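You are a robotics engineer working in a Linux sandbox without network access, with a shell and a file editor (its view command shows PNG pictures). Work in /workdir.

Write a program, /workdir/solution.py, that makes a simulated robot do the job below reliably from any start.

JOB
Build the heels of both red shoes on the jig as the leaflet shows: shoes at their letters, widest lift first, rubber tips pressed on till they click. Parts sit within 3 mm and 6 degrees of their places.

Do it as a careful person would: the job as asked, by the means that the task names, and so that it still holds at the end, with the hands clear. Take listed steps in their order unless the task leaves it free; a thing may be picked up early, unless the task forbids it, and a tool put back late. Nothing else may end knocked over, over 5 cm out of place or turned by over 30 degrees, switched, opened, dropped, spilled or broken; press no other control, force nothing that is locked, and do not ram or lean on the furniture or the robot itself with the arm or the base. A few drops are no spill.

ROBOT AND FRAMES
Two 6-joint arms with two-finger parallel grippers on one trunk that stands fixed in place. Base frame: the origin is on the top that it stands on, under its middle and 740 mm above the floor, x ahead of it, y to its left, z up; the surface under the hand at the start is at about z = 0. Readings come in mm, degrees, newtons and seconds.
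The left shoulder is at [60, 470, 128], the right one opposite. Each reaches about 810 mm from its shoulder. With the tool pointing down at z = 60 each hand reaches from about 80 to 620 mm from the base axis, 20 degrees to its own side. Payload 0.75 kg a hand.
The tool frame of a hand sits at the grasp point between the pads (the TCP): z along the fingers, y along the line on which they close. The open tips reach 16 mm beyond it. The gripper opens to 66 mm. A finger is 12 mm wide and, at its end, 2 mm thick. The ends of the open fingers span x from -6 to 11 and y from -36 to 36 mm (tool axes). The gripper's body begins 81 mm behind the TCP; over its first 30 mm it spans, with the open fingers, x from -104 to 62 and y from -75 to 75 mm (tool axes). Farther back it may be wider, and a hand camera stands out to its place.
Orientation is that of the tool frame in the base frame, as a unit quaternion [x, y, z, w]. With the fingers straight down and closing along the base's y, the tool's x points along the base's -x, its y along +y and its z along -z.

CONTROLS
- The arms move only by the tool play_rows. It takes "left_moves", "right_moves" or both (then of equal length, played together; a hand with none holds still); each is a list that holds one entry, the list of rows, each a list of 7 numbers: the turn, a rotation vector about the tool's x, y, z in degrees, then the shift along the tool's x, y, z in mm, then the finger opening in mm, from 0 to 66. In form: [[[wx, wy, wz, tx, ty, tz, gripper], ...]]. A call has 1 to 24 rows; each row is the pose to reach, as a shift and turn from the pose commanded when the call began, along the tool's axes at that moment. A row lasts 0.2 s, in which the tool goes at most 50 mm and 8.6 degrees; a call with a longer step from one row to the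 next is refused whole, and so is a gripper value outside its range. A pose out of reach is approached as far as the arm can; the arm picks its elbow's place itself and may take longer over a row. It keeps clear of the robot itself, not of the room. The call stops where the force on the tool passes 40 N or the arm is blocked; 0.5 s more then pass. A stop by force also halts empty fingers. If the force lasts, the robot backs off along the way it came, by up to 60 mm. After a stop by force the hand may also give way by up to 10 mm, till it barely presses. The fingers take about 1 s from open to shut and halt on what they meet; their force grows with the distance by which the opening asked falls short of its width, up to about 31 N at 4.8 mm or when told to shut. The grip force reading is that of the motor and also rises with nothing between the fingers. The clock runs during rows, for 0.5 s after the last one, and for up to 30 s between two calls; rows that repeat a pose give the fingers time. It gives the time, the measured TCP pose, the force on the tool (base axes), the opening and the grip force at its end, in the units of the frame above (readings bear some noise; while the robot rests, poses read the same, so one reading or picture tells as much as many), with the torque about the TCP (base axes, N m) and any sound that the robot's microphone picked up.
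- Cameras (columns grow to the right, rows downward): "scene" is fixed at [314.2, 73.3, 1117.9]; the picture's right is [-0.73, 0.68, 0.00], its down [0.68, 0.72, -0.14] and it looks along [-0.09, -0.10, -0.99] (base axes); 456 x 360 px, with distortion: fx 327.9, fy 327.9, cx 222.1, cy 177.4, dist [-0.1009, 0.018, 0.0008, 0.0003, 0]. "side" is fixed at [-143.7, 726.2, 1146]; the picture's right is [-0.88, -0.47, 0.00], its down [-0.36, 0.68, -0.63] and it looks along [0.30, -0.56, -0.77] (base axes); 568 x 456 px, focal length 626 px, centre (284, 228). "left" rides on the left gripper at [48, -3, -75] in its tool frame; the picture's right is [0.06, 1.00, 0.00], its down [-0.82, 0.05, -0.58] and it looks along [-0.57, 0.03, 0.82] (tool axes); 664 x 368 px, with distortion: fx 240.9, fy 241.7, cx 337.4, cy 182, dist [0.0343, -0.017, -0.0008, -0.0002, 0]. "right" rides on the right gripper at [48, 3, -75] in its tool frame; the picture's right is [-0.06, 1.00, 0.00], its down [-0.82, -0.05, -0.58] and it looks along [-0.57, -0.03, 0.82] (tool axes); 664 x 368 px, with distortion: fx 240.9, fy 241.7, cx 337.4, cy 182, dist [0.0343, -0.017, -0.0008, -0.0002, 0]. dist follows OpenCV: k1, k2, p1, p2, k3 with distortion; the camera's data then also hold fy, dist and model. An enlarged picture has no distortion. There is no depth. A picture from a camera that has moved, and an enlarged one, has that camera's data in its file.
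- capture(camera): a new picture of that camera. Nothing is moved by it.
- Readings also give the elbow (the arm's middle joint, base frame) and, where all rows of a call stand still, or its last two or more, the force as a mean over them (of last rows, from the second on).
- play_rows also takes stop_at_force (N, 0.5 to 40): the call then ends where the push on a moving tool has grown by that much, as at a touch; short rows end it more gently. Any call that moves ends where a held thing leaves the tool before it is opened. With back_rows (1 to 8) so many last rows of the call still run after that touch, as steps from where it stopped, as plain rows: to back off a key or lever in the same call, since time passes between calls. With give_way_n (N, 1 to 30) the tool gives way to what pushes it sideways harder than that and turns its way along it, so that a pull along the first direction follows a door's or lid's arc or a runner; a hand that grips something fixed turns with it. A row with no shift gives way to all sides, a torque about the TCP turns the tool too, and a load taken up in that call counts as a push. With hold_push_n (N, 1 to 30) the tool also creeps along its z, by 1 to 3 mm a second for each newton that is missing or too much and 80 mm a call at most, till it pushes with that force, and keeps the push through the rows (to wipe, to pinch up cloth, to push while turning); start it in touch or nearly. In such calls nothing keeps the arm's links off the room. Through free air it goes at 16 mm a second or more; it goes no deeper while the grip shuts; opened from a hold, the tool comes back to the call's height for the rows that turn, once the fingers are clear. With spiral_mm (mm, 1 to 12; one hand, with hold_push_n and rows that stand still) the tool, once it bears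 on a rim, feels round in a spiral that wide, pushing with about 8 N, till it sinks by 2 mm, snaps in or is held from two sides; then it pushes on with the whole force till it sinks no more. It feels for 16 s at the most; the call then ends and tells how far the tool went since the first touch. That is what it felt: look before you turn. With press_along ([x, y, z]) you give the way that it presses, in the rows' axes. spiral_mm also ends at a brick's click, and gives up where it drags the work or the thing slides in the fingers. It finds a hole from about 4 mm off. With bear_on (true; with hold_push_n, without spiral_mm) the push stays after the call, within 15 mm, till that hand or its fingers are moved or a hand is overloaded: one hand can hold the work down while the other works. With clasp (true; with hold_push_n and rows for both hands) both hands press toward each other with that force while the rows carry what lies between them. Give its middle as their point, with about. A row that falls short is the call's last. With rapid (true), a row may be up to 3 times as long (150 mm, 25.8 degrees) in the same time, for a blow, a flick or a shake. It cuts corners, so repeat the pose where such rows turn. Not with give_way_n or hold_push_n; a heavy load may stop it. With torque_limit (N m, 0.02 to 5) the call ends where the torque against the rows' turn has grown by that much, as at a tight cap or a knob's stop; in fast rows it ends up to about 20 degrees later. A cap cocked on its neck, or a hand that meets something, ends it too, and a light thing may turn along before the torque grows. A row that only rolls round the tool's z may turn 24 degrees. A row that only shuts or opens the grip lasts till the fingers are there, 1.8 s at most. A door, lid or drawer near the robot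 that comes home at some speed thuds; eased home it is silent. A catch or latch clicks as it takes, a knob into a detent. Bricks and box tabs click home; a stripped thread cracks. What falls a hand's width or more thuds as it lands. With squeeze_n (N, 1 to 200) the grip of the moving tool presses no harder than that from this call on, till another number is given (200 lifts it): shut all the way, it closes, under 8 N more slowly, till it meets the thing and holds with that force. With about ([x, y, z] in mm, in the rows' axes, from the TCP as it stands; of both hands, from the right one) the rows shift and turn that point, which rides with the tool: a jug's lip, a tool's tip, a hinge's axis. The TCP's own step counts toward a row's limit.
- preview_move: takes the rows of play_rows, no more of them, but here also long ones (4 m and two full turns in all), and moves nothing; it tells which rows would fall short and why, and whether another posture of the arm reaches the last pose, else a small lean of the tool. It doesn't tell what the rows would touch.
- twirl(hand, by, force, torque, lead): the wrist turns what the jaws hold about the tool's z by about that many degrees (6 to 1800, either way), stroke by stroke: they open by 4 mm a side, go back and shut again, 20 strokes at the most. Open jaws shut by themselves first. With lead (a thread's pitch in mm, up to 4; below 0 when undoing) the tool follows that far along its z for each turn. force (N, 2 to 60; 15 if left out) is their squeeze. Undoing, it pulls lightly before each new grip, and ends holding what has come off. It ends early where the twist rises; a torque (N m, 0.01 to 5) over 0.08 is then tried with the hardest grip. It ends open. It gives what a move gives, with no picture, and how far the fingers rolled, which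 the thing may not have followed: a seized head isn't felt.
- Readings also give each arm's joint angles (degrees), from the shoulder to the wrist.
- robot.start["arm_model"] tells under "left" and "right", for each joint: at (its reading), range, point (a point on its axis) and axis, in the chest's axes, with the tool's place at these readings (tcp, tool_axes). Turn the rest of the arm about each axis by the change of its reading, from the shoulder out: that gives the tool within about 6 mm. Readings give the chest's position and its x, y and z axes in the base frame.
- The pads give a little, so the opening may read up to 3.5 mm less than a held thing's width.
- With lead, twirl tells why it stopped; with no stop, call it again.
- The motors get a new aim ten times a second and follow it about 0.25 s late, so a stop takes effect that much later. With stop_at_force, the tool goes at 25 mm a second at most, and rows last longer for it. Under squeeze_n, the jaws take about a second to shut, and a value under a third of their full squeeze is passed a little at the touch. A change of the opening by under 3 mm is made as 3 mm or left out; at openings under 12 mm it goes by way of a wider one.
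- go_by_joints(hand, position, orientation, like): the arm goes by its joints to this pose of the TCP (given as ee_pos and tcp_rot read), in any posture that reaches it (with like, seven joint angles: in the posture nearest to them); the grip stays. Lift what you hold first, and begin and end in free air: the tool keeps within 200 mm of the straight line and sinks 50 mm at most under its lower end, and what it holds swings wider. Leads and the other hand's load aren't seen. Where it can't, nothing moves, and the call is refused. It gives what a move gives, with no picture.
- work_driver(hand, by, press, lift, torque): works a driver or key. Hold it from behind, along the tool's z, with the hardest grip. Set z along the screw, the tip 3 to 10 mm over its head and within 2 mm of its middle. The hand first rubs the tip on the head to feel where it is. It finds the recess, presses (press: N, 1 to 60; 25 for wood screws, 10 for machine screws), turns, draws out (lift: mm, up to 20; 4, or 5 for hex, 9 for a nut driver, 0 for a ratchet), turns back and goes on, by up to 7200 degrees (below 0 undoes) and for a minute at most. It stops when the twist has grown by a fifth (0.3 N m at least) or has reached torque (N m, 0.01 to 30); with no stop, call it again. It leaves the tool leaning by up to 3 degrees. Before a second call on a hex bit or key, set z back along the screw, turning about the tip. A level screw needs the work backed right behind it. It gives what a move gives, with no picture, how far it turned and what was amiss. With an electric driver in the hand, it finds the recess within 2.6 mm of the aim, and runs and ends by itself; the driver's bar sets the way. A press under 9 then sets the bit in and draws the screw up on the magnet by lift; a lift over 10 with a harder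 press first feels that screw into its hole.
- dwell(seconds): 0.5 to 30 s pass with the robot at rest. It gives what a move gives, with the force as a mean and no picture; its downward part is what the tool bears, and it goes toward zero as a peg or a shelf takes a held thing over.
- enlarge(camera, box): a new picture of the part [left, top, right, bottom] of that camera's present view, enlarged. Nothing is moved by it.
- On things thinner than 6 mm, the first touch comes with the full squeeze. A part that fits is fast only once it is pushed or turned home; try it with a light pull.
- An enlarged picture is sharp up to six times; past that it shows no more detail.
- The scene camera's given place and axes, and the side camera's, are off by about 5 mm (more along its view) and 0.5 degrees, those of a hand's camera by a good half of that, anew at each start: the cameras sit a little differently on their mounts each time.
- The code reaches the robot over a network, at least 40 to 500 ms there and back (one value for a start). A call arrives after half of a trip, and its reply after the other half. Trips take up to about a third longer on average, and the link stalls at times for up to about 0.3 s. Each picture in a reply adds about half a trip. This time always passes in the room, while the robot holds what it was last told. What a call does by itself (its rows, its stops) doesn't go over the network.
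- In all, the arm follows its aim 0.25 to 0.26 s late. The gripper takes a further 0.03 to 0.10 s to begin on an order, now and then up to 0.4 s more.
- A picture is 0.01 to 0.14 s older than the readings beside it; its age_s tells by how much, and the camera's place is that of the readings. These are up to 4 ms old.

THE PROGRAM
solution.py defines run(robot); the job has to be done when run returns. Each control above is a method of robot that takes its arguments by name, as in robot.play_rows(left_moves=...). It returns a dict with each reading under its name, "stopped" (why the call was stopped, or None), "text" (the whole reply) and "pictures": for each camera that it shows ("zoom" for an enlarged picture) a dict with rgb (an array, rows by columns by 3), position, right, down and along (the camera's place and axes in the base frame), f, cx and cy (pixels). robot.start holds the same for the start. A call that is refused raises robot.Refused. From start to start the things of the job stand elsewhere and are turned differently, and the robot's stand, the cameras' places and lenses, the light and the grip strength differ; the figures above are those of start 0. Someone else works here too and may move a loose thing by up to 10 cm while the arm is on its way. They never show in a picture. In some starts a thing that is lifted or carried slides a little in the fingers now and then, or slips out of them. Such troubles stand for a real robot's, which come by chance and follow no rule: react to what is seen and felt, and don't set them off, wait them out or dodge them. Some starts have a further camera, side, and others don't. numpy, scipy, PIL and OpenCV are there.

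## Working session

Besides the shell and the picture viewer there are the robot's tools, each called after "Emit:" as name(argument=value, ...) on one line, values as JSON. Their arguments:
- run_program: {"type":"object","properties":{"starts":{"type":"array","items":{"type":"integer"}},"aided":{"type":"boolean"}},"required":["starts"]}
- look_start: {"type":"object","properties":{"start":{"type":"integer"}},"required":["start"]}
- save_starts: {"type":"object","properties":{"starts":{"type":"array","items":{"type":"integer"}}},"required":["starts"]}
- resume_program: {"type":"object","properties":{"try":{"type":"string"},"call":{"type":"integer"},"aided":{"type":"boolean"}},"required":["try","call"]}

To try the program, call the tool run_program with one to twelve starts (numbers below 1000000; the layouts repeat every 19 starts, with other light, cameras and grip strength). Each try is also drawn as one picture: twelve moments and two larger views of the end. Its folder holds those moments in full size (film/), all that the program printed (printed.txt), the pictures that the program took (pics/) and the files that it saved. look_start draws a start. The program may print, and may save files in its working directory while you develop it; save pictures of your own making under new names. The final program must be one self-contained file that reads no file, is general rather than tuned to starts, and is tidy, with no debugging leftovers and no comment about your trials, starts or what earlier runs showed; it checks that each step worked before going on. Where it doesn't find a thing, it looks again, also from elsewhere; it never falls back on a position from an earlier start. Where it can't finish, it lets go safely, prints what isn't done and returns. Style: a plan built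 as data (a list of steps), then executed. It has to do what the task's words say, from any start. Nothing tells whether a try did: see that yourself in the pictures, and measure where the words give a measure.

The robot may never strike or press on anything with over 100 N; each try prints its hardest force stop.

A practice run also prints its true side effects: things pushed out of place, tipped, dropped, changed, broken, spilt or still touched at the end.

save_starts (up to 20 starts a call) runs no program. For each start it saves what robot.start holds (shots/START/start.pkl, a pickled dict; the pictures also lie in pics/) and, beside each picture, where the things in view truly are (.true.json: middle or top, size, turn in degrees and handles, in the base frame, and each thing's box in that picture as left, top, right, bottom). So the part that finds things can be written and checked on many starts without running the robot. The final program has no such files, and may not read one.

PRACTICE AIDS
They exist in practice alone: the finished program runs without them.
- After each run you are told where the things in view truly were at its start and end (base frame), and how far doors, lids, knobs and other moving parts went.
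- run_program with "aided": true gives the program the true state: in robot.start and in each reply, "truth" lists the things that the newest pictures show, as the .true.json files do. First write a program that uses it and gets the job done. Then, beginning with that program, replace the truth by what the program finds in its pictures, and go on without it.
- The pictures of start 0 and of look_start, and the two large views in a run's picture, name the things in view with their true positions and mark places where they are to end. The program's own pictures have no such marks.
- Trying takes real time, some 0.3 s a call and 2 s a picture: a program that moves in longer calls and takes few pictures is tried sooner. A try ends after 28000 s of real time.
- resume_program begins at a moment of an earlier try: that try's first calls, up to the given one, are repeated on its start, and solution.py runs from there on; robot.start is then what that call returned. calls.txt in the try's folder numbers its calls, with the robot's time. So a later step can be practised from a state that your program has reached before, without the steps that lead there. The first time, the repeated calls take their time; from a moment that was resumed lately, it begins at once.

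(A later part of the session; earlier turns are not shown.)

View /workdir/tmp/a.png

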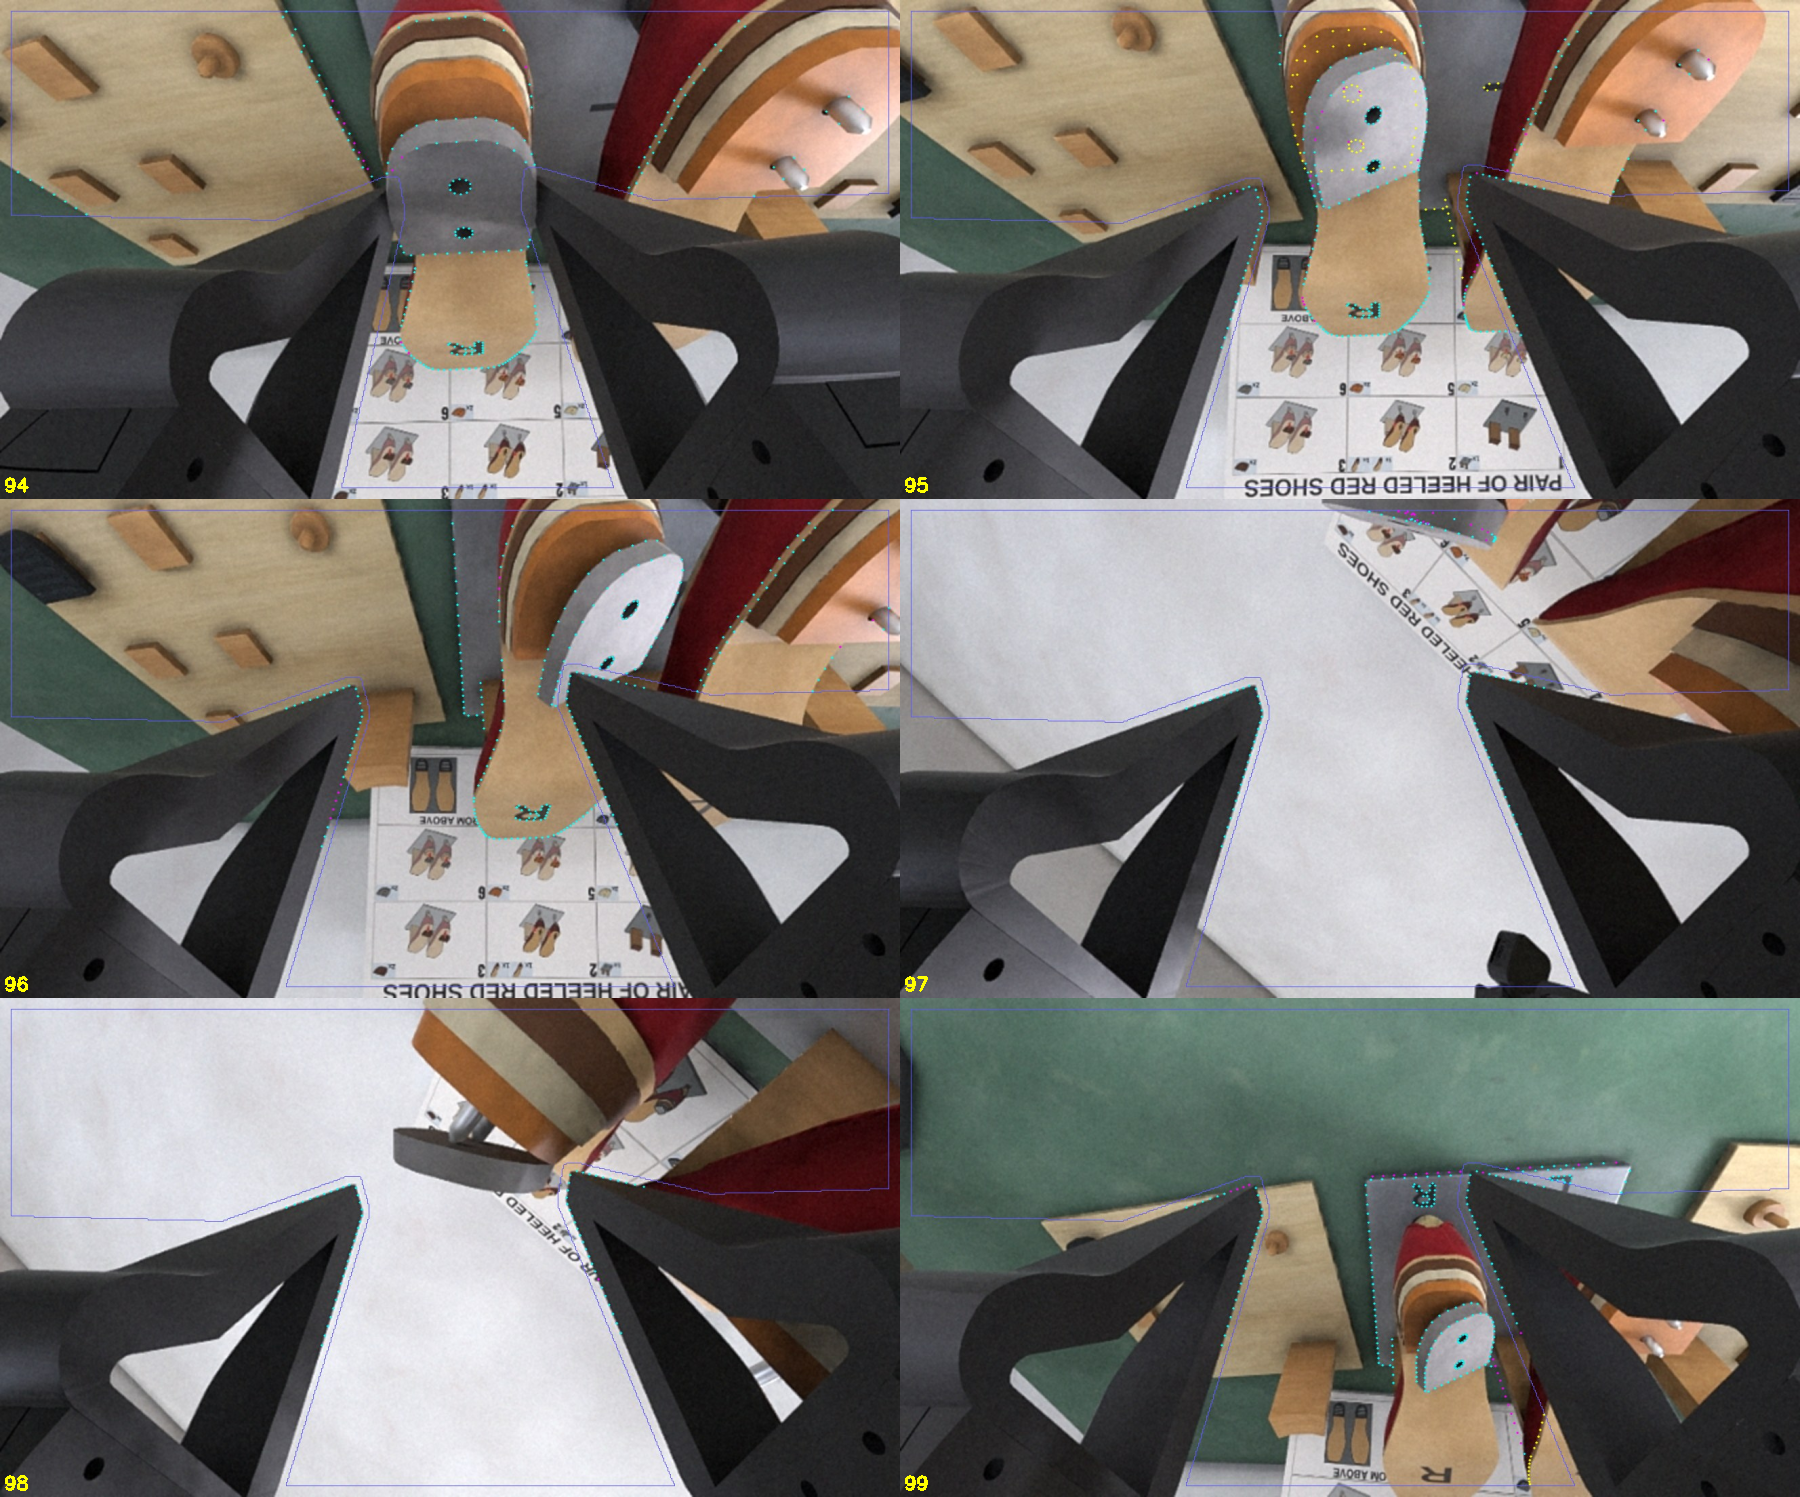

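```bash
cd /workdir && wc -l src/*.py && cat src/e_arm.py
```

```text
  135 src/a_geometry.py
  241 src/b_shapes.py
  116 src/c_belief.py
  300 src/d_vision.py
  236 src/e_arm.py
  692 src/f_job.py
 1720 total
# ---------------------------------------------------------------- the arms

JOINTS = [0, 1, 3, 4, 5, 6]
OPEN = 66.0
FINGER_REACH = 16.7
# Where the two corners of a fingertip lie on the tool's x.
FINGERTIP = (-1.9, 8.2)
# The elbow's bend at the arm's longest reach, and the least with which it does fine work.
FULL_STRETCH, LEAST_BEND = 26.0, 55.0
# With the elbow bent farther than this, the hand comes close to its own shoulder.
FOLDED = 140.0
# How far the joints may stand off their readings: for good, and changing with posture and load.
BIAS = np.array([2.0, 2.0, 2.0, 3.0, 3.0, 3.0])
FLEX = np.array([0.15, 0.25, 0.3, 0.25, 0.3, 0.25])
# Each joint comes up to a precise pose from this far off, so that its friction is the same every time.
# The shoulder always comes from above; the others come the way that they will go on.
RUN_UP = np.array([0.8, -2.2, -1.5, 1.0, 1.3, 1.5])
EITHER_WAY = np.array([True, False, True, True, True, True])
# How far shoulder and elbow give way, in degrees for each N m.
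COMPLIANCE = np.array([0, 0.39, 0.305, 0, 0, 0])
# How far a thing may slide in the fingers, in the tool's axes.
SLIDE = np.array([2.0, 5.0, 3.0, 3.0, 0.5, 3.0])


class Arm:
    """One arm: its readings, the pose last commanded, and the frames that truly ride on it."""

    def __init__(self, robot, side, belief):
        self.robot, self.side, self.belief = robot, side, belief
        start, model = robot.start, robot.start["arm_model"][side]
        chest = compose(np.transpose(start["chest axes"]), start["chest position"])
        axes, points = unit(np.array(model["axis"])[JOINTS]), np.array(model["point"])[JOINTS]
        self.screws = np.c_[axes, DEG * np.cross(points, axes)] @ adjoint(chest).T
        self.home = chest @ compose(Rotation.from_matrix(np.transpose(model["tool_axes"])).as_matrix(), model["tcp"])
        self.home_angles = np.array(model["at"])[JOINTS]
        self.range = np.array(model["range"], float)[JOINTS].T
        self.limits = self.range + [[2], [-2]]
        self.limits[0, 2] = FULL_STRETCH
        self.stand = belief.add(Frame(np.eye(4)), spread(0.15, 0.1, 2, 2))
        self.bias, self.flex = belief.add(Offsets(), BIAS), belief.add(Offsets(), FLEX)
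        self.angles, self.force = self.home_angles, np.zeros(3)
        self.note(start)
        self.lens = inv(self.reading) @ self.camera_reading(start["pictures"][side])
        self.camera = belief.add(Frame(self.lens, self), spread(0.4, 0.4, 2.5, 6))
        self.fingers = belief.add(Thing(f"{side} fingers", finger_shape(OPEN), self), spread(0.3, 0.3, 0.6, 0.6))
        self.aim, self.grip, self.load, self.sounds = self.reading, OPEN, None, ""
        self.lag, self.slack, self.wound, self.visited = np.zeros(6), np.zeros(6), RUN_UP, self.angles

    # ------------------------------------------------------------ kinematics

    def forward(self, angles):
        """The tool's pose at these joint angles, and its Jacobian."""
        frame, columns = np.eye(4), []
        for screw, link in zip(self.screws, exp(self.screws * (angles - self.home_angles)[:, None])):
            columns.append(adjoint(frame) @ screw)
            frame = frame @ link
        return frame @ self.home, np.transpose(columns)

    def inverse(self, goal, angles, limits):
        """The joint angles that come closest to the goal, the tool's place counting before its lean."""
        for _ in range(40):
            frame, jacobian = self.forward(angles)
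            jacobian, miss = adjoint(inv(frame)) @ jacobian, log(inv(frame) @ goal)
            step = np.linalg.solve(jacobian.T @ jacobian + 0.02 * np.eye(6), jacobian.T @ miss)
            free = (angles + step > limits[0]) & (angles + step < limits[1])
            if not free.all():
                step[~free] = (np.clip(angles + step, *limits) - angles)[~free]
                step[free] = np.linalg.lstsq(jacobian[:, free], miss - jacobian[:, ~free] @ step[~free], rcond=None)[0]
            angles = np.clip(angles + step / max(1, abs(step).max() / 15), *limits)
            if abs(step).max() < 0.003:
                break
        return angles

    def posture(self, goal):
        """The joint readings at which the tool truly stands at the goal, and by how much it falls short."""
        offsets, goal = self.bias.value + self.flex.value, inv(self.stand.pose) @ goal
        results = []
        for seed in [self.angles + offsets] + [np.r_[self.home_angles[:3], 0, 90, roll] for roll in (0, -120, 120)]:
            angles = self.inverse(goal, seed, self.limits)
            results.append((angles - offsets, norm(log(inv(goal) @ self.forward(angles)[0])) + 99 * (angles[4] < 8)))
            if results[-1][1] < 0.1:
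                break
        return min(results, key=lambda result: round(result[1]))

    def angles_for(self, goal):
        return self.posture(goal)[0]

    def state(self):
        stand, jacobian = self.stand.state()
        frame, columns = self.forward(self.angles + self.bias.value + self.flex.value)
        jacobian[:, self.bias.at] = jacobian[:, self.flex.at] = adjoint(stand) @ columns
        return stand @ frame @ self.remainder, jacobian

    @property
    def pose(self):
        return self.state()[0]

    # ------------------------------------------------------------ readings

    @staticmethod
    def camera_reading(data):
        axes = np.transpose([data["right"], data["down"], data["along"]])
        return compose(Rotation.from_matrix(axes).as_matrix(), data["position"])

    def set_reading(self, reading, rough_angles, strain=0.0):
        """Takes a new reading; the joints' flex changes with their angles, and with the force by strain."""
        angles = self.inverse(reading, rough_angles, self.range)
        keep = np.exp(-0.5 * ((norm(angles - self.angles) / 35) ** 2 + (strain / 12) ** 2))
        self.flex.value = self.flex.value * keep
        self.flex.loosen(FLEX * np.sqrt(1.003 - keep ** 2), keep)
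        self.reading, self.angles = reading, angles
        self.remainder = inv(self.forward(angles)[0]) @ reading

    def note(self, reply):
        read = {key.removeprefix(self.side + "_"): value for key, value in reply.items()}
        self.set_reading(compose(Rotation.from_quat(read["tcp_rot"]).as_matrix(), read["ee_pos"]),
                         np.array(read["joint angles"])[JOINTS], norm(read["contact_force"] - self.force))
        self.width, self.force, self.reply = read["width"], np.array(read["contact_force"]), reply

    def photograph(self):
        data = self.robot.capture(camera=self.side)["pictures"][self.side]
        self.set_reading(self.camera_reading(data) @ inv(self.lens), self.angles)
        return Picture(data, self.camera, self.fingers, self.width)

    def trail(self):
        """How far the joints are behind their command."""
        return self.inverse(self.aim, self.angles, self.range) - self.angles

    # ------------------------------------------------------------ moving

    def aim_at(self, angles):
        return self.forward(np.clip(angles + self.lag, *self.limits))[0]

    def play(self, aims):
        """Commands these poses in turn."""
        for first in range(0, len(aims), 24):
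            steps, width = [inv(self.aim) @ aim for aim in aims[first:first + 24]], self.width
            rows = [[*turn_of(step).tolist(), *step[:3, 3].tolist(), self.grip] for step in steps]
            try:
                self.note(self.robot.play_rows(**{f"{self.side}_moves": [rows]}))
            except self.robot.Refused as refusal:
                raise Setback(f"a move of the {self.side} arm was refused: {refusal}") from None
            stopped, short = self.reply["stopped"], "out of reach" in self.reply["text"]
            self.aim = self.reading if stopped else self.aim_at(self.angles) if short else self.aim @ steps[-1]
            self.sounds += str(self.reply.get("heard") or "")
            if self.load and self.width < 25:
                thing = self.let_go()
                thing.found = False
                raise Setback(f"the {thing.name} is not in the fingers")
            if self.load and 0.7 < abs(self.width - width) < 5:
                self.load.loosen(SLIDE)
            if stopped or short:
                raise Setback(f"the {self.side} arm was {stopped or 'out of reach'}")

    def let_go(self, parent=None):
        thing, self.load = self.load, None
        thing.hand_to(parent)
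        return thing

    def route(self, postures, pace):
        """Commands that lead through these postures: straight, or joint by joint where the wrist swings far."""
        aims, last = [self.aim], self.angles
        for angles in postures:
            if abs(angles - last)[3:].max() < 60:
                aims += between(aims[-1], self.aim_at(angles), pace)
            else:
                for part in stages(abs(angles - last).max() / 4):
                    aim = self.aim_at(last + part * (angles - last))
                    short = offset(aims[-1], aim)[2] < 8 and norm((aim - aims[-1])[:3, 3]) < 45
                    aims += [aim] if short else between(aims[-1], aim, pace)
            last = angles
        return aims[1:]

    def move(self, *goals, pace=36.0):
        """Takes the tool through these true poses."""
        self.play(self.route([self.angles_for(goal) for goal in goals], pace))

    def approach(self, goal, away=UP, via=(), pace=36.0):
        """Brings the tool to the goal from the side away, with its joints' friction taken up."""
        angles = self.angles_for(goal)
        leaving = self.angles_for(pose(*10 * away) @ goal) - angles
        run_up = np.where(EITHER_WAY & (leaving * RUN_UP < -0.1 * RUN_UP ** 2), -RUN_UP, RUN_UP)
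        self.lag += (np.sign(self.wound) - np.sign(run_up)) * self.slack / 2
        self.wound, again = run_up, abs(angles - self.visited).max() < 3 and (run_up == self.wound).all()
        aims = self.route([self.angles_for(way) for way in via] + [angles + run_up], pace)
        self.play(aims + [self.aim_at(angles + run_up * part) for part in (1, 0.7, 0.45, 0.25, 0.1, 0, 0)])
        self.lag += (np.clip(self.trail(), -12, 12) - self.lag) * (0.6 if again else 1)
        self.visited = angles

    def gauge_friction(self):
        """Measures how much command each joint swallows when it turns back."""
        self.approach(self.pose)
        self.play(between(self.aim, self.aim_at(self.angles + 1.5 * self.wound), 15))
        self.slack = np.minimum(abs(self.trail() - self.lag), abs(RUN_UP))

    def advance(self, goal, away=UP, extra=0.0):
        """Goes on to the goal, pushing by up to extra beyond it; gives how far the tool stays short of it."""
        end = self.aim_at(self.angles_for(goal))
        self.play(between(self.aim, end, 5) + [end])
        while (short := offset(self.pose, goal, away)[1]) > 0.8 and extra > 0:
            push = min(short + 0.3, extra)
            extra -= push
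            self.play([pose(*-push * part * away) @ self.aim for part in (0.5, 1, 1)])
        return short

    def effort(self, force):
        """The further command with which the joints pull the tool straight up with this force."""
        frame, jacobian = self.forward(self.angles)
        return force * COMPLIANCE * (adjoint(pose(*-frame[:3, 3])) @ jacobian)[5] / DEG / 1000

    def push(self, forces, done):
        """Pushes straight down with each of these forces in turn till done(), and eases off again."""
        start = self.aim
        angles = self.angles + self.trail()
        for force in forces:
            aim = self.forward(angles - self.effort(force))[0]
            self.play(between(self.aim, aim, 6) + [aim])
            if done():
                break
        self.play(between(self.aim, start, 12))

    def rise(self, height, weight=0.0, pace=14.0):
        """Goes straight up, making up for the joints' friction and for a new load of this weight."""
        here = self.pose
        angles = self.angles_for(raised(here, height))
        way = np.sign(self.angles_for(raised(here, 10)) - self.angles_for(here))
        turning = (way * self.wound > 0) & (abs(angles - self.angles) > 0.7)
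        extra = np.where(turning, way * self.slack, 0) + self.effort(weight)
        first = self.aim_at(self.angles + extra)
        self.play(between(self.aim, first, 15) + between(first, self.aim_at(angles + extra), pace))

        self.grip = opening
        self.play([self.aim])
```

```bash
cd /workdir && cat src/f_job.py | head -420
```

```text
# ---------------------------------------------------------------- keeping track of the things

TRAVEL_HEIGHT = 200.0
# How far things may be nudged between two pictures.
NUDGE, FLAT_NUDGE = spread(5, 7, 6, 6), spread(0, 3, 6, 0)
# The play that a shoe has on its spindle or peg.
SEATED = spread(1.5, 1.5, 1.5, 1.5)
# Roll, pitch and height of the middle with which a shoe may stand, lean or lie.
SHOE_ATTITUDES = [(0, 0, 90), (0, 0, 70), (0, 30, 47), (25, 25, 45), (-25, 25, 45), (30, 0, 60), (-30, 0, 60),
                  (64, 8, 36), (-64, 8, 36), (82, -2, 36), (-82, -2, 36), (180, 0, 50)]


class Scene:
    """The things of the job, and the ways in which the arms look for them."""

    def __init__(self, robot):
        self.belief, self.random = Belief(), np.random.default_rng(1)
        self.arms = {side: Arm(robot, side, self.belief) for side in SIDES}
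        self.things, self.hand, self.picture = [], hand_points(), None
        self.jig = self.new_thing("jig", jig_shape(), nudge=FLAT_NUDGE)
        self.boards = {side: self.new_thing(f"{side} board", board_shape(side), nudge=FLAT_NUDGE) for side in SIDES}
        self.shoes, self.parts = {}, {}
        for side, sign in SIDES.items():
            shoe = self.shoes[side] = self.new_thing(f"{side} shoe", shoe_shape(side))
            shoe.middle, shoe.place = SHOE_MIDDLE, (self.jig, pose(*np.multiply(SEAT_ON_JIG, [1, sign, 1])))
            for layer, name in enumerate(PARTS):
                part = self.parts[side, name] = self.new_thing(f"{side} {name}", part_shape(name), landmark=False)
                part.place = shoe, pose(z=layer * LAYER)

    def new_thing(self, name, shape, landmark=True, nudge=NUDGE):
        self.things.append(self.belief.add(Thing(name, shape, None, landmark, nudge), np.ones(6)))
        return self.things[-1]

    def stand_of(self, side):
        return self.boards[side], pose(*np.multiply(SEAT_ON_BOARD, [1, SIDES[side], 1]))

    # ------------------------------------------------------------ getting about

    def clearance(self, tool, held=None):
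        """How much room the open gripper has to spare at this pose; held is the thing that it grips."""
        points = placed(tool, self.hand)
        x, y, z = points.T
        leaflet, trunk = 0.9 * (490 - x) + 0.45 * z, np.hypot(x, y) - 65
        room = np.min([z, leaflet, trunk], axis=0)
        for thing in self.things:
            if thing.found and not isinstance(thing.parent, Arm):
                own = placed(inv(thing.pose), points)
                gap = np.min([(own @ planes[:, :3].T + planes[:, 3]).max(axis=1) for planes in thing.shape.solids], 0)
                room = np.minimum(room, gap + 99 * (thing is held) * (self.hand[:, 2] > -45))
        return (room - np.minimum(0.12 * (FINGER_REACH - self.hand[:, 2]), 8)).min()

    def travel(self, arm, goal, away=None, pace=36.0):
        """Goes to the goal, by way of the travel height if it is not close by; precisely if away is given."""
        here, via = arm.pose, []
        across, _, turn = offset(here, goal)
        if across > 45 or turn > 25:
            height = TRAVEL_HEIGHT + 60 * (turn > 25 and arm.load in self.shoes.values())
            via = [raised(end, height - end[2, 3]) for end in (here, goal) if end[2, 3] < height - 5]
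        if away is None:
            arm.move(*via, goal, pace=pace)
        else:
            arm.approach(goal, away, via, pace)

    def park(self, side):
        self.travel(self.arms[side], hand_pose(290, 330 * SIDES[side], 240))

    # ------------------------------------------------------------ looking

    def look(self, arm, *wanted):
        """Takes a picture and updates the held thing, the wanted things and the landmarks; gives those seen."""
        self.picture = arm.photograph()
        if not arm.load and arm.width > OPEN - 1:
            self.see(arm.fingers)
        seen = []
        for thing in sorted(self.things, key=lambda thing: (thing is not arm.load, not thing.landmark,
                                                            thing not in wanted)):
            if thing is arm.load or thing in wanted:
                seen += [thing] * self.see(thing, self.leeways(arm, thing))
            elif thing.found and thing.landmark:
                self.see(thing)
        return seen

    @staticmethod
    def leeways(arm, thing):
        """What may have moved, and how far, if a thing does not show where it was; the likeliest comes first."""
        if thing is arm.load:
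            return [(thing, SLIDE * size) for size in (0.08, 1, 3)]
        return [(thing, STILL)] + [(arm.flex, 2 * FLEX)] * thing.landmark + [(thing, thing.nudge)]

    def see(self, thing, leeways=None):
        """Fits a thing to the last picture; with leeways it is sought farther and farther off till it fits well."""
        best, support = None, 0
        for widened, (moved, leeway) in enumerate(leeways or [(thing, STILL)]):
            sighting = Sighting(self.picture, thing, self.things, moved, leeway)
            fit = sighting.attempt(self.random, bool(leeways))
            if credible(fit) and (fit.colour > 0 if leeways else beyond_doubt(fit)):
                if not widened or fit.support > max(support + 0.07, 0.68):
                    best, support = (sighting, fit), fit.support
            if support > 0.85:
                break
        if best:
            Sighting.accept(*best)
        return bool(best)

    def require(self, arm, *wanted):
        seen = self.look(arm, *wanted)
        for thing in wanted:
            if thing not in seen:
                thing.found = thing is arm.load
                raise Setback(f"the {thing.name} is not where it was")

    def spots(self, side, pitch, height, rivals, distance):
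        """Poses on a grid, a new one each time, over this side of the table and away from the rivals found."""
        spots = np.mgrid[40:510:pitch, -100:560:pitch, height:height + 1].reshape(3, -1).T * [1, SIDES[side], 1]
        spots = spots + self.jig.pose[:3, 3] * [0, 1, 0] + self.random.uniform(-pitch, pitch, 3) * [0.5, 0.5, 0]
        for rival in rivals:
            if rival.found:
                spots = spots[norm(spots - (rival.pose @ rival.middle)[:3, 3], axis=1) > distance]
        frames = np.tile(np.eye(4), (len(spots), 1, 1))
        frames[:, :3, 3] = spots
        return frames

    def best_scored(self, score, thing, frames, count=3000):
        if not len(frames):
            return frames
        seen = inv(self.picture.camera.pose) @ frames
        scores = np.concatenate([score(thing.shape, some) for some in np.array_split(seen, 1 + len(seen) // 2000)])
        return frames[np.argsort(-scores)[:min(count, np.count_nonzero(scores > 0.03))]]

    def hunt_part(self, side, part, tipped=6.0):
        """Searches the last picture for a part on the table, the board, the jig or its shoe, tipped by so much."""
        frames, shoe = list(self.spots(side, 6, 12, self.parts.values(), 25)), self.shoes[side]
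        if shoe.found:
            slope = np.gradient(SOLE[:, 3], SOLE[:, 0])
            frames += [shoe.pose @ pose(x, y, np.interp(x, SOLE[:, 0], SOLE[:, 3]),
                                        pitch=-np.interp(x, SOLE[:, 0], slope) / DEG)
                       for x in range(30, 200, 6) for y in range(-30, 31, 6)]
            frames += [shoe.pose @ pose(x, y, z, roll=roll) for x in range(-24, 25, 6) for y in range(-18, 19, 6)
                       for z, roll in ((part.place[1][2, 3], 0), (PIN_HEIGHT, 0), (30, 27), (30, -27))]
        frames = self.best_scored(self.picture.blob_score, part, np.array(frames), 600)
        frames = np.concatenate([frames @ pose(yaw=yaw) for yaw in range(0, 360, 24)])
        return self.hunt(part, frames, 3.5, spread(tipped, 10, 4, 6), 30)

    def hunt_shoe(self, side, shoe):
        """Searches the last picture for a shoe that may stand, lean or lie anywhere on this side."""
        picture, frames = self.picture, []
        leather = cv2.blur(np.maximum(picture.colour("red"), 0.6 * picture.colour("tan")) * picture.free, (15, 15))
        for roll, pitch, height in SHOE_ATTITUDES:
            spots = self.spots(side, 12, height, self.shoes.values(), 40)
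            likely = leather[picture.cells(picture.project((inv(picture.camera.pose) @ spots)[:, :3, 3]))]
            spots = spots[np.argsort(-likely)[:min(450, np.count_nonzero(likely > 0.15))]]
            frames += [spots @ pose(0, 0, 0, yaw, pitch, roll) @ inv(SHOE_MIDDLE) for yaw in range(0, 360, 15)]
        frames = self.best_scored(picture.colour_score, shoe, np.concatenate(frames), 8000)
        return self.hunt(shoe, frames, 6, spread(9, 7, 7, 10), 70)

    def hunt(self, thing, frames, slack, deviations, least_edges):
        """Tries the most promising of these poses in the last picture, and takes the best fit."""
        picture, trials, last = self.picture, [], thing.pose
        frames = self.best_scored(lambda shape, seen: picture.score(shape, seen, slack), thing, frames)
        while len(frames) and len(trials) < 8:
            seed = frames[0]
            frames = frames[(norm(((frames - seed) @ thing.middle)[:, :3, 3], axis=1) > 4 * slack)
                            | ((frames[:, :3, :3] * seed[:3, :3]).sum(axis=(1, 2)) < 2.3)]
            thing.suppose(seed, deviations)
            trials.append((Sighting(picture, thing, self.things).attempt(self.random, True), seed))
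        trials = [(fit, seed) for fit, seed in trials if credible(fit) and fit.count > least_edges
                  and fit.support > 0.6 and fit.colour > 0.05 and fit.surprise < 18]
        if trials:
            fit, seed = max(trials, key=lambda trial: merit(trial[0]))
            thing.suppose(seed, deviations)
            Sighting(picture, thing, self.things).accept(fit)
        else:
            thing.suppose(last, deviations)
        return thing.found

    def locate(self, side, thing):
        """Looks for a thing whose place is not known: first where it was last, then from other places."""
        arm, sign = self.arms[side], SIDES[side]
        x, y, _ = (thing.pose @ thing.middle)[:3, 3]
        height = 230 if thing.landmark else TRAVEL_HEIGHT
        views = [(x - 95, y, 0), (x - 10, y, 0), (x - 130, y - 70 * sign, 0), (x - 40, y + 70 * sign, 0)]
        views += [(x, sign * y, lean) for x, lean in ((200, 0), (330, 0), (330, -25)) for y in (60, 200, 350)]
        for x, y, lean in views:
            if thing.found:
                return
            x, y, yaw = (x, y, 0) + self.random.uniform(-15, 15, 3)
            self.travel(arm, hand_pose(np.clip(x, 110, 380), sign * np.clip(sign * y, 0, 450), height, lean, yaw))
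            self.look(arm)
            if (self.hunt_shoe if thing.landmark else self.hunt_part)(side, thing):
                self.confirm(side, thing)
        if not thing.found:
            raise Setback(f"the {thing.name} was not found")

    def confirm(self, side, thing):
        """Takes a second look, from another side, at a thing that a hunt has found."""
        arm, sign = self.arms[side], SIDES[side]
        x, y, _ = (thing.pose @ thing.middle)[:3, 3]
        x, y = np.clip(x - 65, 100, 400), sign * np.clip(sign * y + 35, 0, 480)
        self.travel(arm, hand_pose(x, y, TRAVEL_HEIGHT, yaw=-28 * sign))
        thing.loosen(spread(1, 1, 3, 3))
        thing.found = thing in self.look(arm, thing)

    def locate_plate(self, side, plate, guess):
        """Looks for the jig or a board; unless it is known already, it is sought all around this guess."""
        arm, sign = self.arms[side], SIDES[side]
        if not plate.found:
            plate.suppose(guess, np.array([0.1, 0.1, 6, 30, 50, 0.5]))
        for back, out in ((100, 0), (70, 80), (130, -50), (40, -30), (160, 60)):
            x, y = guess[0, 3] - back, sign * guess[1, 3] + out
            self.travel(arm, hand_pose(np.clip(x, 150, 380), sign * np.clip(y, 50, 450), 230, lean=3))
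            if plate in self.look(arm, plate):
                return
        plate.found = False
        raise Setback(f"the {plate.name} was not found")

    def regain(self, side, plate):
        """Finds the jig, with the shoes on it, or a board anew; a hand that holds something leaves it to the other."""
        if self.arms[side].load:
            self.park(side)
            side = OTHER[side]
        mounted = [shoe for shoe in self.shoes.values() if shoe.parent is plate is self.jig]
        for shoe in mounted:
            shoe.suppose(shoe.place[1], SEATED, plate)
            shoe.found = True
        plate.found = False
        self.locate_plate(side, plate, pose(*plate.pose[:2, 3], yaw=heading(plate.pose)))
        seen = self.look(self.arms[side], *mounted)
        for shoe in mounted:
            shoe.found = shoe in seen
        self.park(side)

    def calibrate(self, side):
        """Finds how the camera sits on the hand, by the best of several searches for the fingers."""
        arm, trials = self.arms[side], []
        for x in (290, 210, 250):
            self.travel(arm, hand_pose(x + self.random.uniform(-15, 15), 330 * SIDES[side], 240))
            sighting = Sighting(arm.photograph(), arm.fingers, [])
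            trials += [(sighting, sighting.attempt(self.random, True)) for _ in range(4)]
        trials = [(sighting, fit) for sighting, fit in trials if credible(fit) and fit.support > 0.75]
        if not trials:
            raise Setback(f"the {arm.fingers.name} were not found")
        Sighting.accept(*max(trials, key=lambda trial: merit(trial[1])))

    def survey(self, side):
        arm, sign, board, shoe = self.arms[side], SIDES[side], self.boards[side], self.shoes[side]
        self.locate_plate(side, self.jig, pose(330, 20))
        self.locate_plate(side, board, self.jig.pose @ pose(20, sign * 280))
        stand = spot(self.stand_of(side))
        self.travel(arm, levelled(stand) @ hand_pose(5, sign * 25, 130))
        shoe.suppose(stand, spread(3, 5, 12, 4))
        self.look(arm, shoe)
        self.travel(arm, levelled(board.pose) @ hand_pose(-75, sign * 55, 190))
        self.look(arm, board)
        for part in (self.parts[side, name] for name in PARTS):
            if not part.found:
                part.suppose(board.pose @ pose(0, sign * 50), STILL)
                self.hunt_part(side, part, tipped=1.5)
        arm.gauge_friction()


# ---------------------------------------------------------------- the job

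# The pull that draws a shoe off its peg.
SHOE_WEIGHT = 6.0
SPINDLE_DEPTH = 24.0
# A held shoe meets the spindle best this far ahead and outward of its seat.
SPINDLE_AIM = (1.3, 1.0)
# How a thing may shift as the fingers close on it, in the tool's axes.
SETTLING = np.array([1.5, 1.0, 2.0, 0.6, 1.5, 0.7])
# How far ahead of the middle between its holes a part is gripped.
PINCH_X = 6.85
# Where a lift is aimed in turn, as seen from its place, till it goes on.
AIMS = [(0, 0), (0, 0), (-1.5, 0), (0, -1.5), (1.5, 0), (0, 1.5)]
# How high a tip perches on the pins before it is pressed, and how far off their middle it may be.
PERCH, TIP_LEEWAY = 2.4, 1.9
PRESS_POINT = hand_pose(4.0, 0, TREAD + FINGER_REACH)
PRESS_FORCES = range(13, 35, 3)
# The least clearance accepted; it is counted beyond a margin of up to 8 mm.
TIGHTEST = -6.0
# The middle of a shoe that lies on the free table behind the left board.
LANDING = (100.0, 215.0, 28.0)
# The point of a shoe that rests on the post of its stand.
TOE = (168.0, 0.0, 6.0)


def waist_grasps(side):
    """Tool poses that take a shoe by its waist from the side of the sole, each with its awkwardness."""
    return [(abs(roll) / 8 + abs(lean - 12) / 12 + about / 60,
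             pose(58, -3.6 * SIDES[side], 2 + 0.35 * abs(roll), roll=roll) @ hand_pose(0, 0, 0, lean) @ pose(yaw=about))
            for roll in range(-24, 25, 6) for lean in range(-36, 49, 12) for about in (0, 180)]


def instep_grasps(side, up):
    """Tool poses that take a shoe by sole and instep; up is the sign of its y axis that points upward."""
    instep = pose(85.5, -3.0 * SIDES[side], -6, pitch=-31)
    return [(roll / 12 + abs(lean) / 12 + about / 180,
             instep @ pose(z=0.2 * roll, roll=up * (roll - 90)) @ hand_pose(0, 0, 6, lean) @ pose(yaw=about))
            for roll in range(0, 31, 6) for lean in range(-24, 25, 12) for about in (0, 180)]


def pinch(height, lean, x=PINCH_X):
    """The tool's pose with the fingertips this high on a part, and their middle at x."""
    corner = FINGERTIP[int(lean >= 0)]
    at_corner = hand_pose(x + np.mean(FINGERTIP) - corner, 0, height - abs(lean) / 25, lean)
    return at_corner @ pose(-corner, 0, -FINGER_REACH)


def loose_grasps(easy_lean):
    """Tool poses that take a part lying loose, across or lengthwise, each with its awkwardness."""
    return [(abs(lean - easy_lean) / 15 + abs(aside) / 4 + abs(about) / 45,
             pose(-1.6 if about % 180 else PINCH_X, yaw=about) @ pinch(0.7, lean, aside))
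            for lean in (-20, 0, 20, 35, 46) for aside in (-7, 0, 7) for about in (0, 90, -90, 180)]


def spot(place):
    """Where in the room a place is that is given as a thing, or None, and a pose on that."""
    base, own = place
    return base.pose @ own if base else own


def misfit(thing, place=None):
    """How far a thing is from its place: across, in height, and in degrees."""
    return offset(thing.pose, spot(place or thing.place))


class Job(Scene):
    """The handling of shoes and parts."""

    def __init__(self, robot):
        super().__init__(robot)
        self.clicked, self.refused, self.sources, self.tried = set(), set(), {}, []
        self.aims = {part: cycle(AIMS) for part in self.parts.values()}

    def line_up(self, arm, goal, wanted, away=UP, across=0.9, turn=1.5, pace=36.0):
        """Brings the tool to goal(), looking and correcting till it is there."""
        for attempt in range(6):
            self.travel(arm, goal(), away, pace)
            self.require(arm, *wanted)
            miss = offset(arm.pose, goal(), away)
            if miss[0] < across + 0.2 * attempt and abs(miss[1]) < 4 and miss[2] < turn + 0.3 * attempt:
                return
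        raise Setback(f"the {arm.side} hand does not come to its place")

    def room_for(self, arm, tool, away, held):
        """The least clearance on the way in to this tool pose from the side away; none if out of reach."""
        poses = [pose(*distance * away) @ tool for distance in (0, 25, 50)]
        room = min(self.clearance(each, held) for each in poses)
        return room if room > TIGHTEST and all(arm.posture(each)[1] < 1 for each in poses[::2]) else -np.inf

    def choose_grasp(self, arm, thing, grasps, places):
        """The least awkward of these grasps, given those tried before and the room here and at one of the places."""
        def crowding(tool, away):
            return 0.6 * max(0, 2 - self.room_for(arm, tool, away, thing))

        least, best = np.inf, None
        for awkward, grasp in sorted(grasps, key=lambda choice: choice[0]):
            tool = thing.pose @ grasp
            awkward += sum(4 / (1 + (norm(log(inv(tool) @ earlier)) / 8) ** 2) for earlier in self.tried)
            if awkward < least:
                awkward += crowding(tool, -tool[:3, 2]) + max(0, arm.angles_for(tool)[2] - FOLDED) / 2
            if awkward < least:
                awkward += min(crowding(spot(place) @ grasp, UP) + 2 * rank for rank, place in enumerate(places))
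            if awkward < least:
                least, best = awkward, grasp
        if best is None:
            thing.found = False
            raise Setback(f"the {thing.name} lies where the hand cannot take it")
        self.tried.append(thing.pose @ best)
        return best

    def pick(self, arm, thing, grasp, standoff, widest=OPEN):
        """Takes a thing at the tool pose grasp(), coming along the fingers."""
        def goal(distance):
            return backed(grasp(), distance) @ inv(arm.fingers.value)

        away = -grasp()[:3, 2]
        arm.grip = OPEN
        self.travel(arm, goal(standoff + 35), away)
        thing.loosen(spread(0.3, 1, 2, 1))
        self.require(arm, thing)
        self.line_up(arm, lambda: goal(standoff), [thing], away, across=1.5, turn=2.5)
        if arm.advance(goal(0), away, extra=4) > 5:
            thing.found = False
            raise Setback(f"the fingers do not get around the {thing.name}")
        self.look(arm, thing)
        thing.hand_to(arm)
        arm.load, self.sources[arm.side] = thing, arm.pose
        arm.set_grip(0)
        thing.loosen(SETTLING)
        self.boards[arm.side].loosen(spread(0, 0.5, 1.5, 0))
        if arm.width > widest:
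            arm.let_go()
            arm.set_grip(OPEN)
            raise Setback(f"the fingers closed on more than the {thing.name}")

    def set_down(self, arm, place, hover, rest, pace, leeway):
        """Threads the held thing on from hover above its place, and lets it go at rest() above it."""
        thing, base = arm.load, place[0]

        def goal(height):
            return raised(spot(place), height) @ inv(thing.value)

        def verify(height):
            self.require(arm, thing)
            across, above, _ = misfit(thing, place)
            if across > leeway or above > height + 5:
                arm.rise(max(hover - above, 0) + 10)
                raise Setback(f"the {thing.name} did not go on")

        wanted = [thing] if thing.landmark else [thing, base]
        self.travel(arm, goal(hover + 15), UP, pace)
        self.require(arm, *wanted)
        self.line_up(arm, lambda: goal(hover), wanted, pace=pace)
        threaded = max(hover - 15, rest())
        arm.advance(goal(threaded), extra=2)
        verify(threaded)
        if threaded > rest() + 1:
            arm.advance(goal(rest()), extra=6)
            if thing.landmark:
                verify(rest() + 3)
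```

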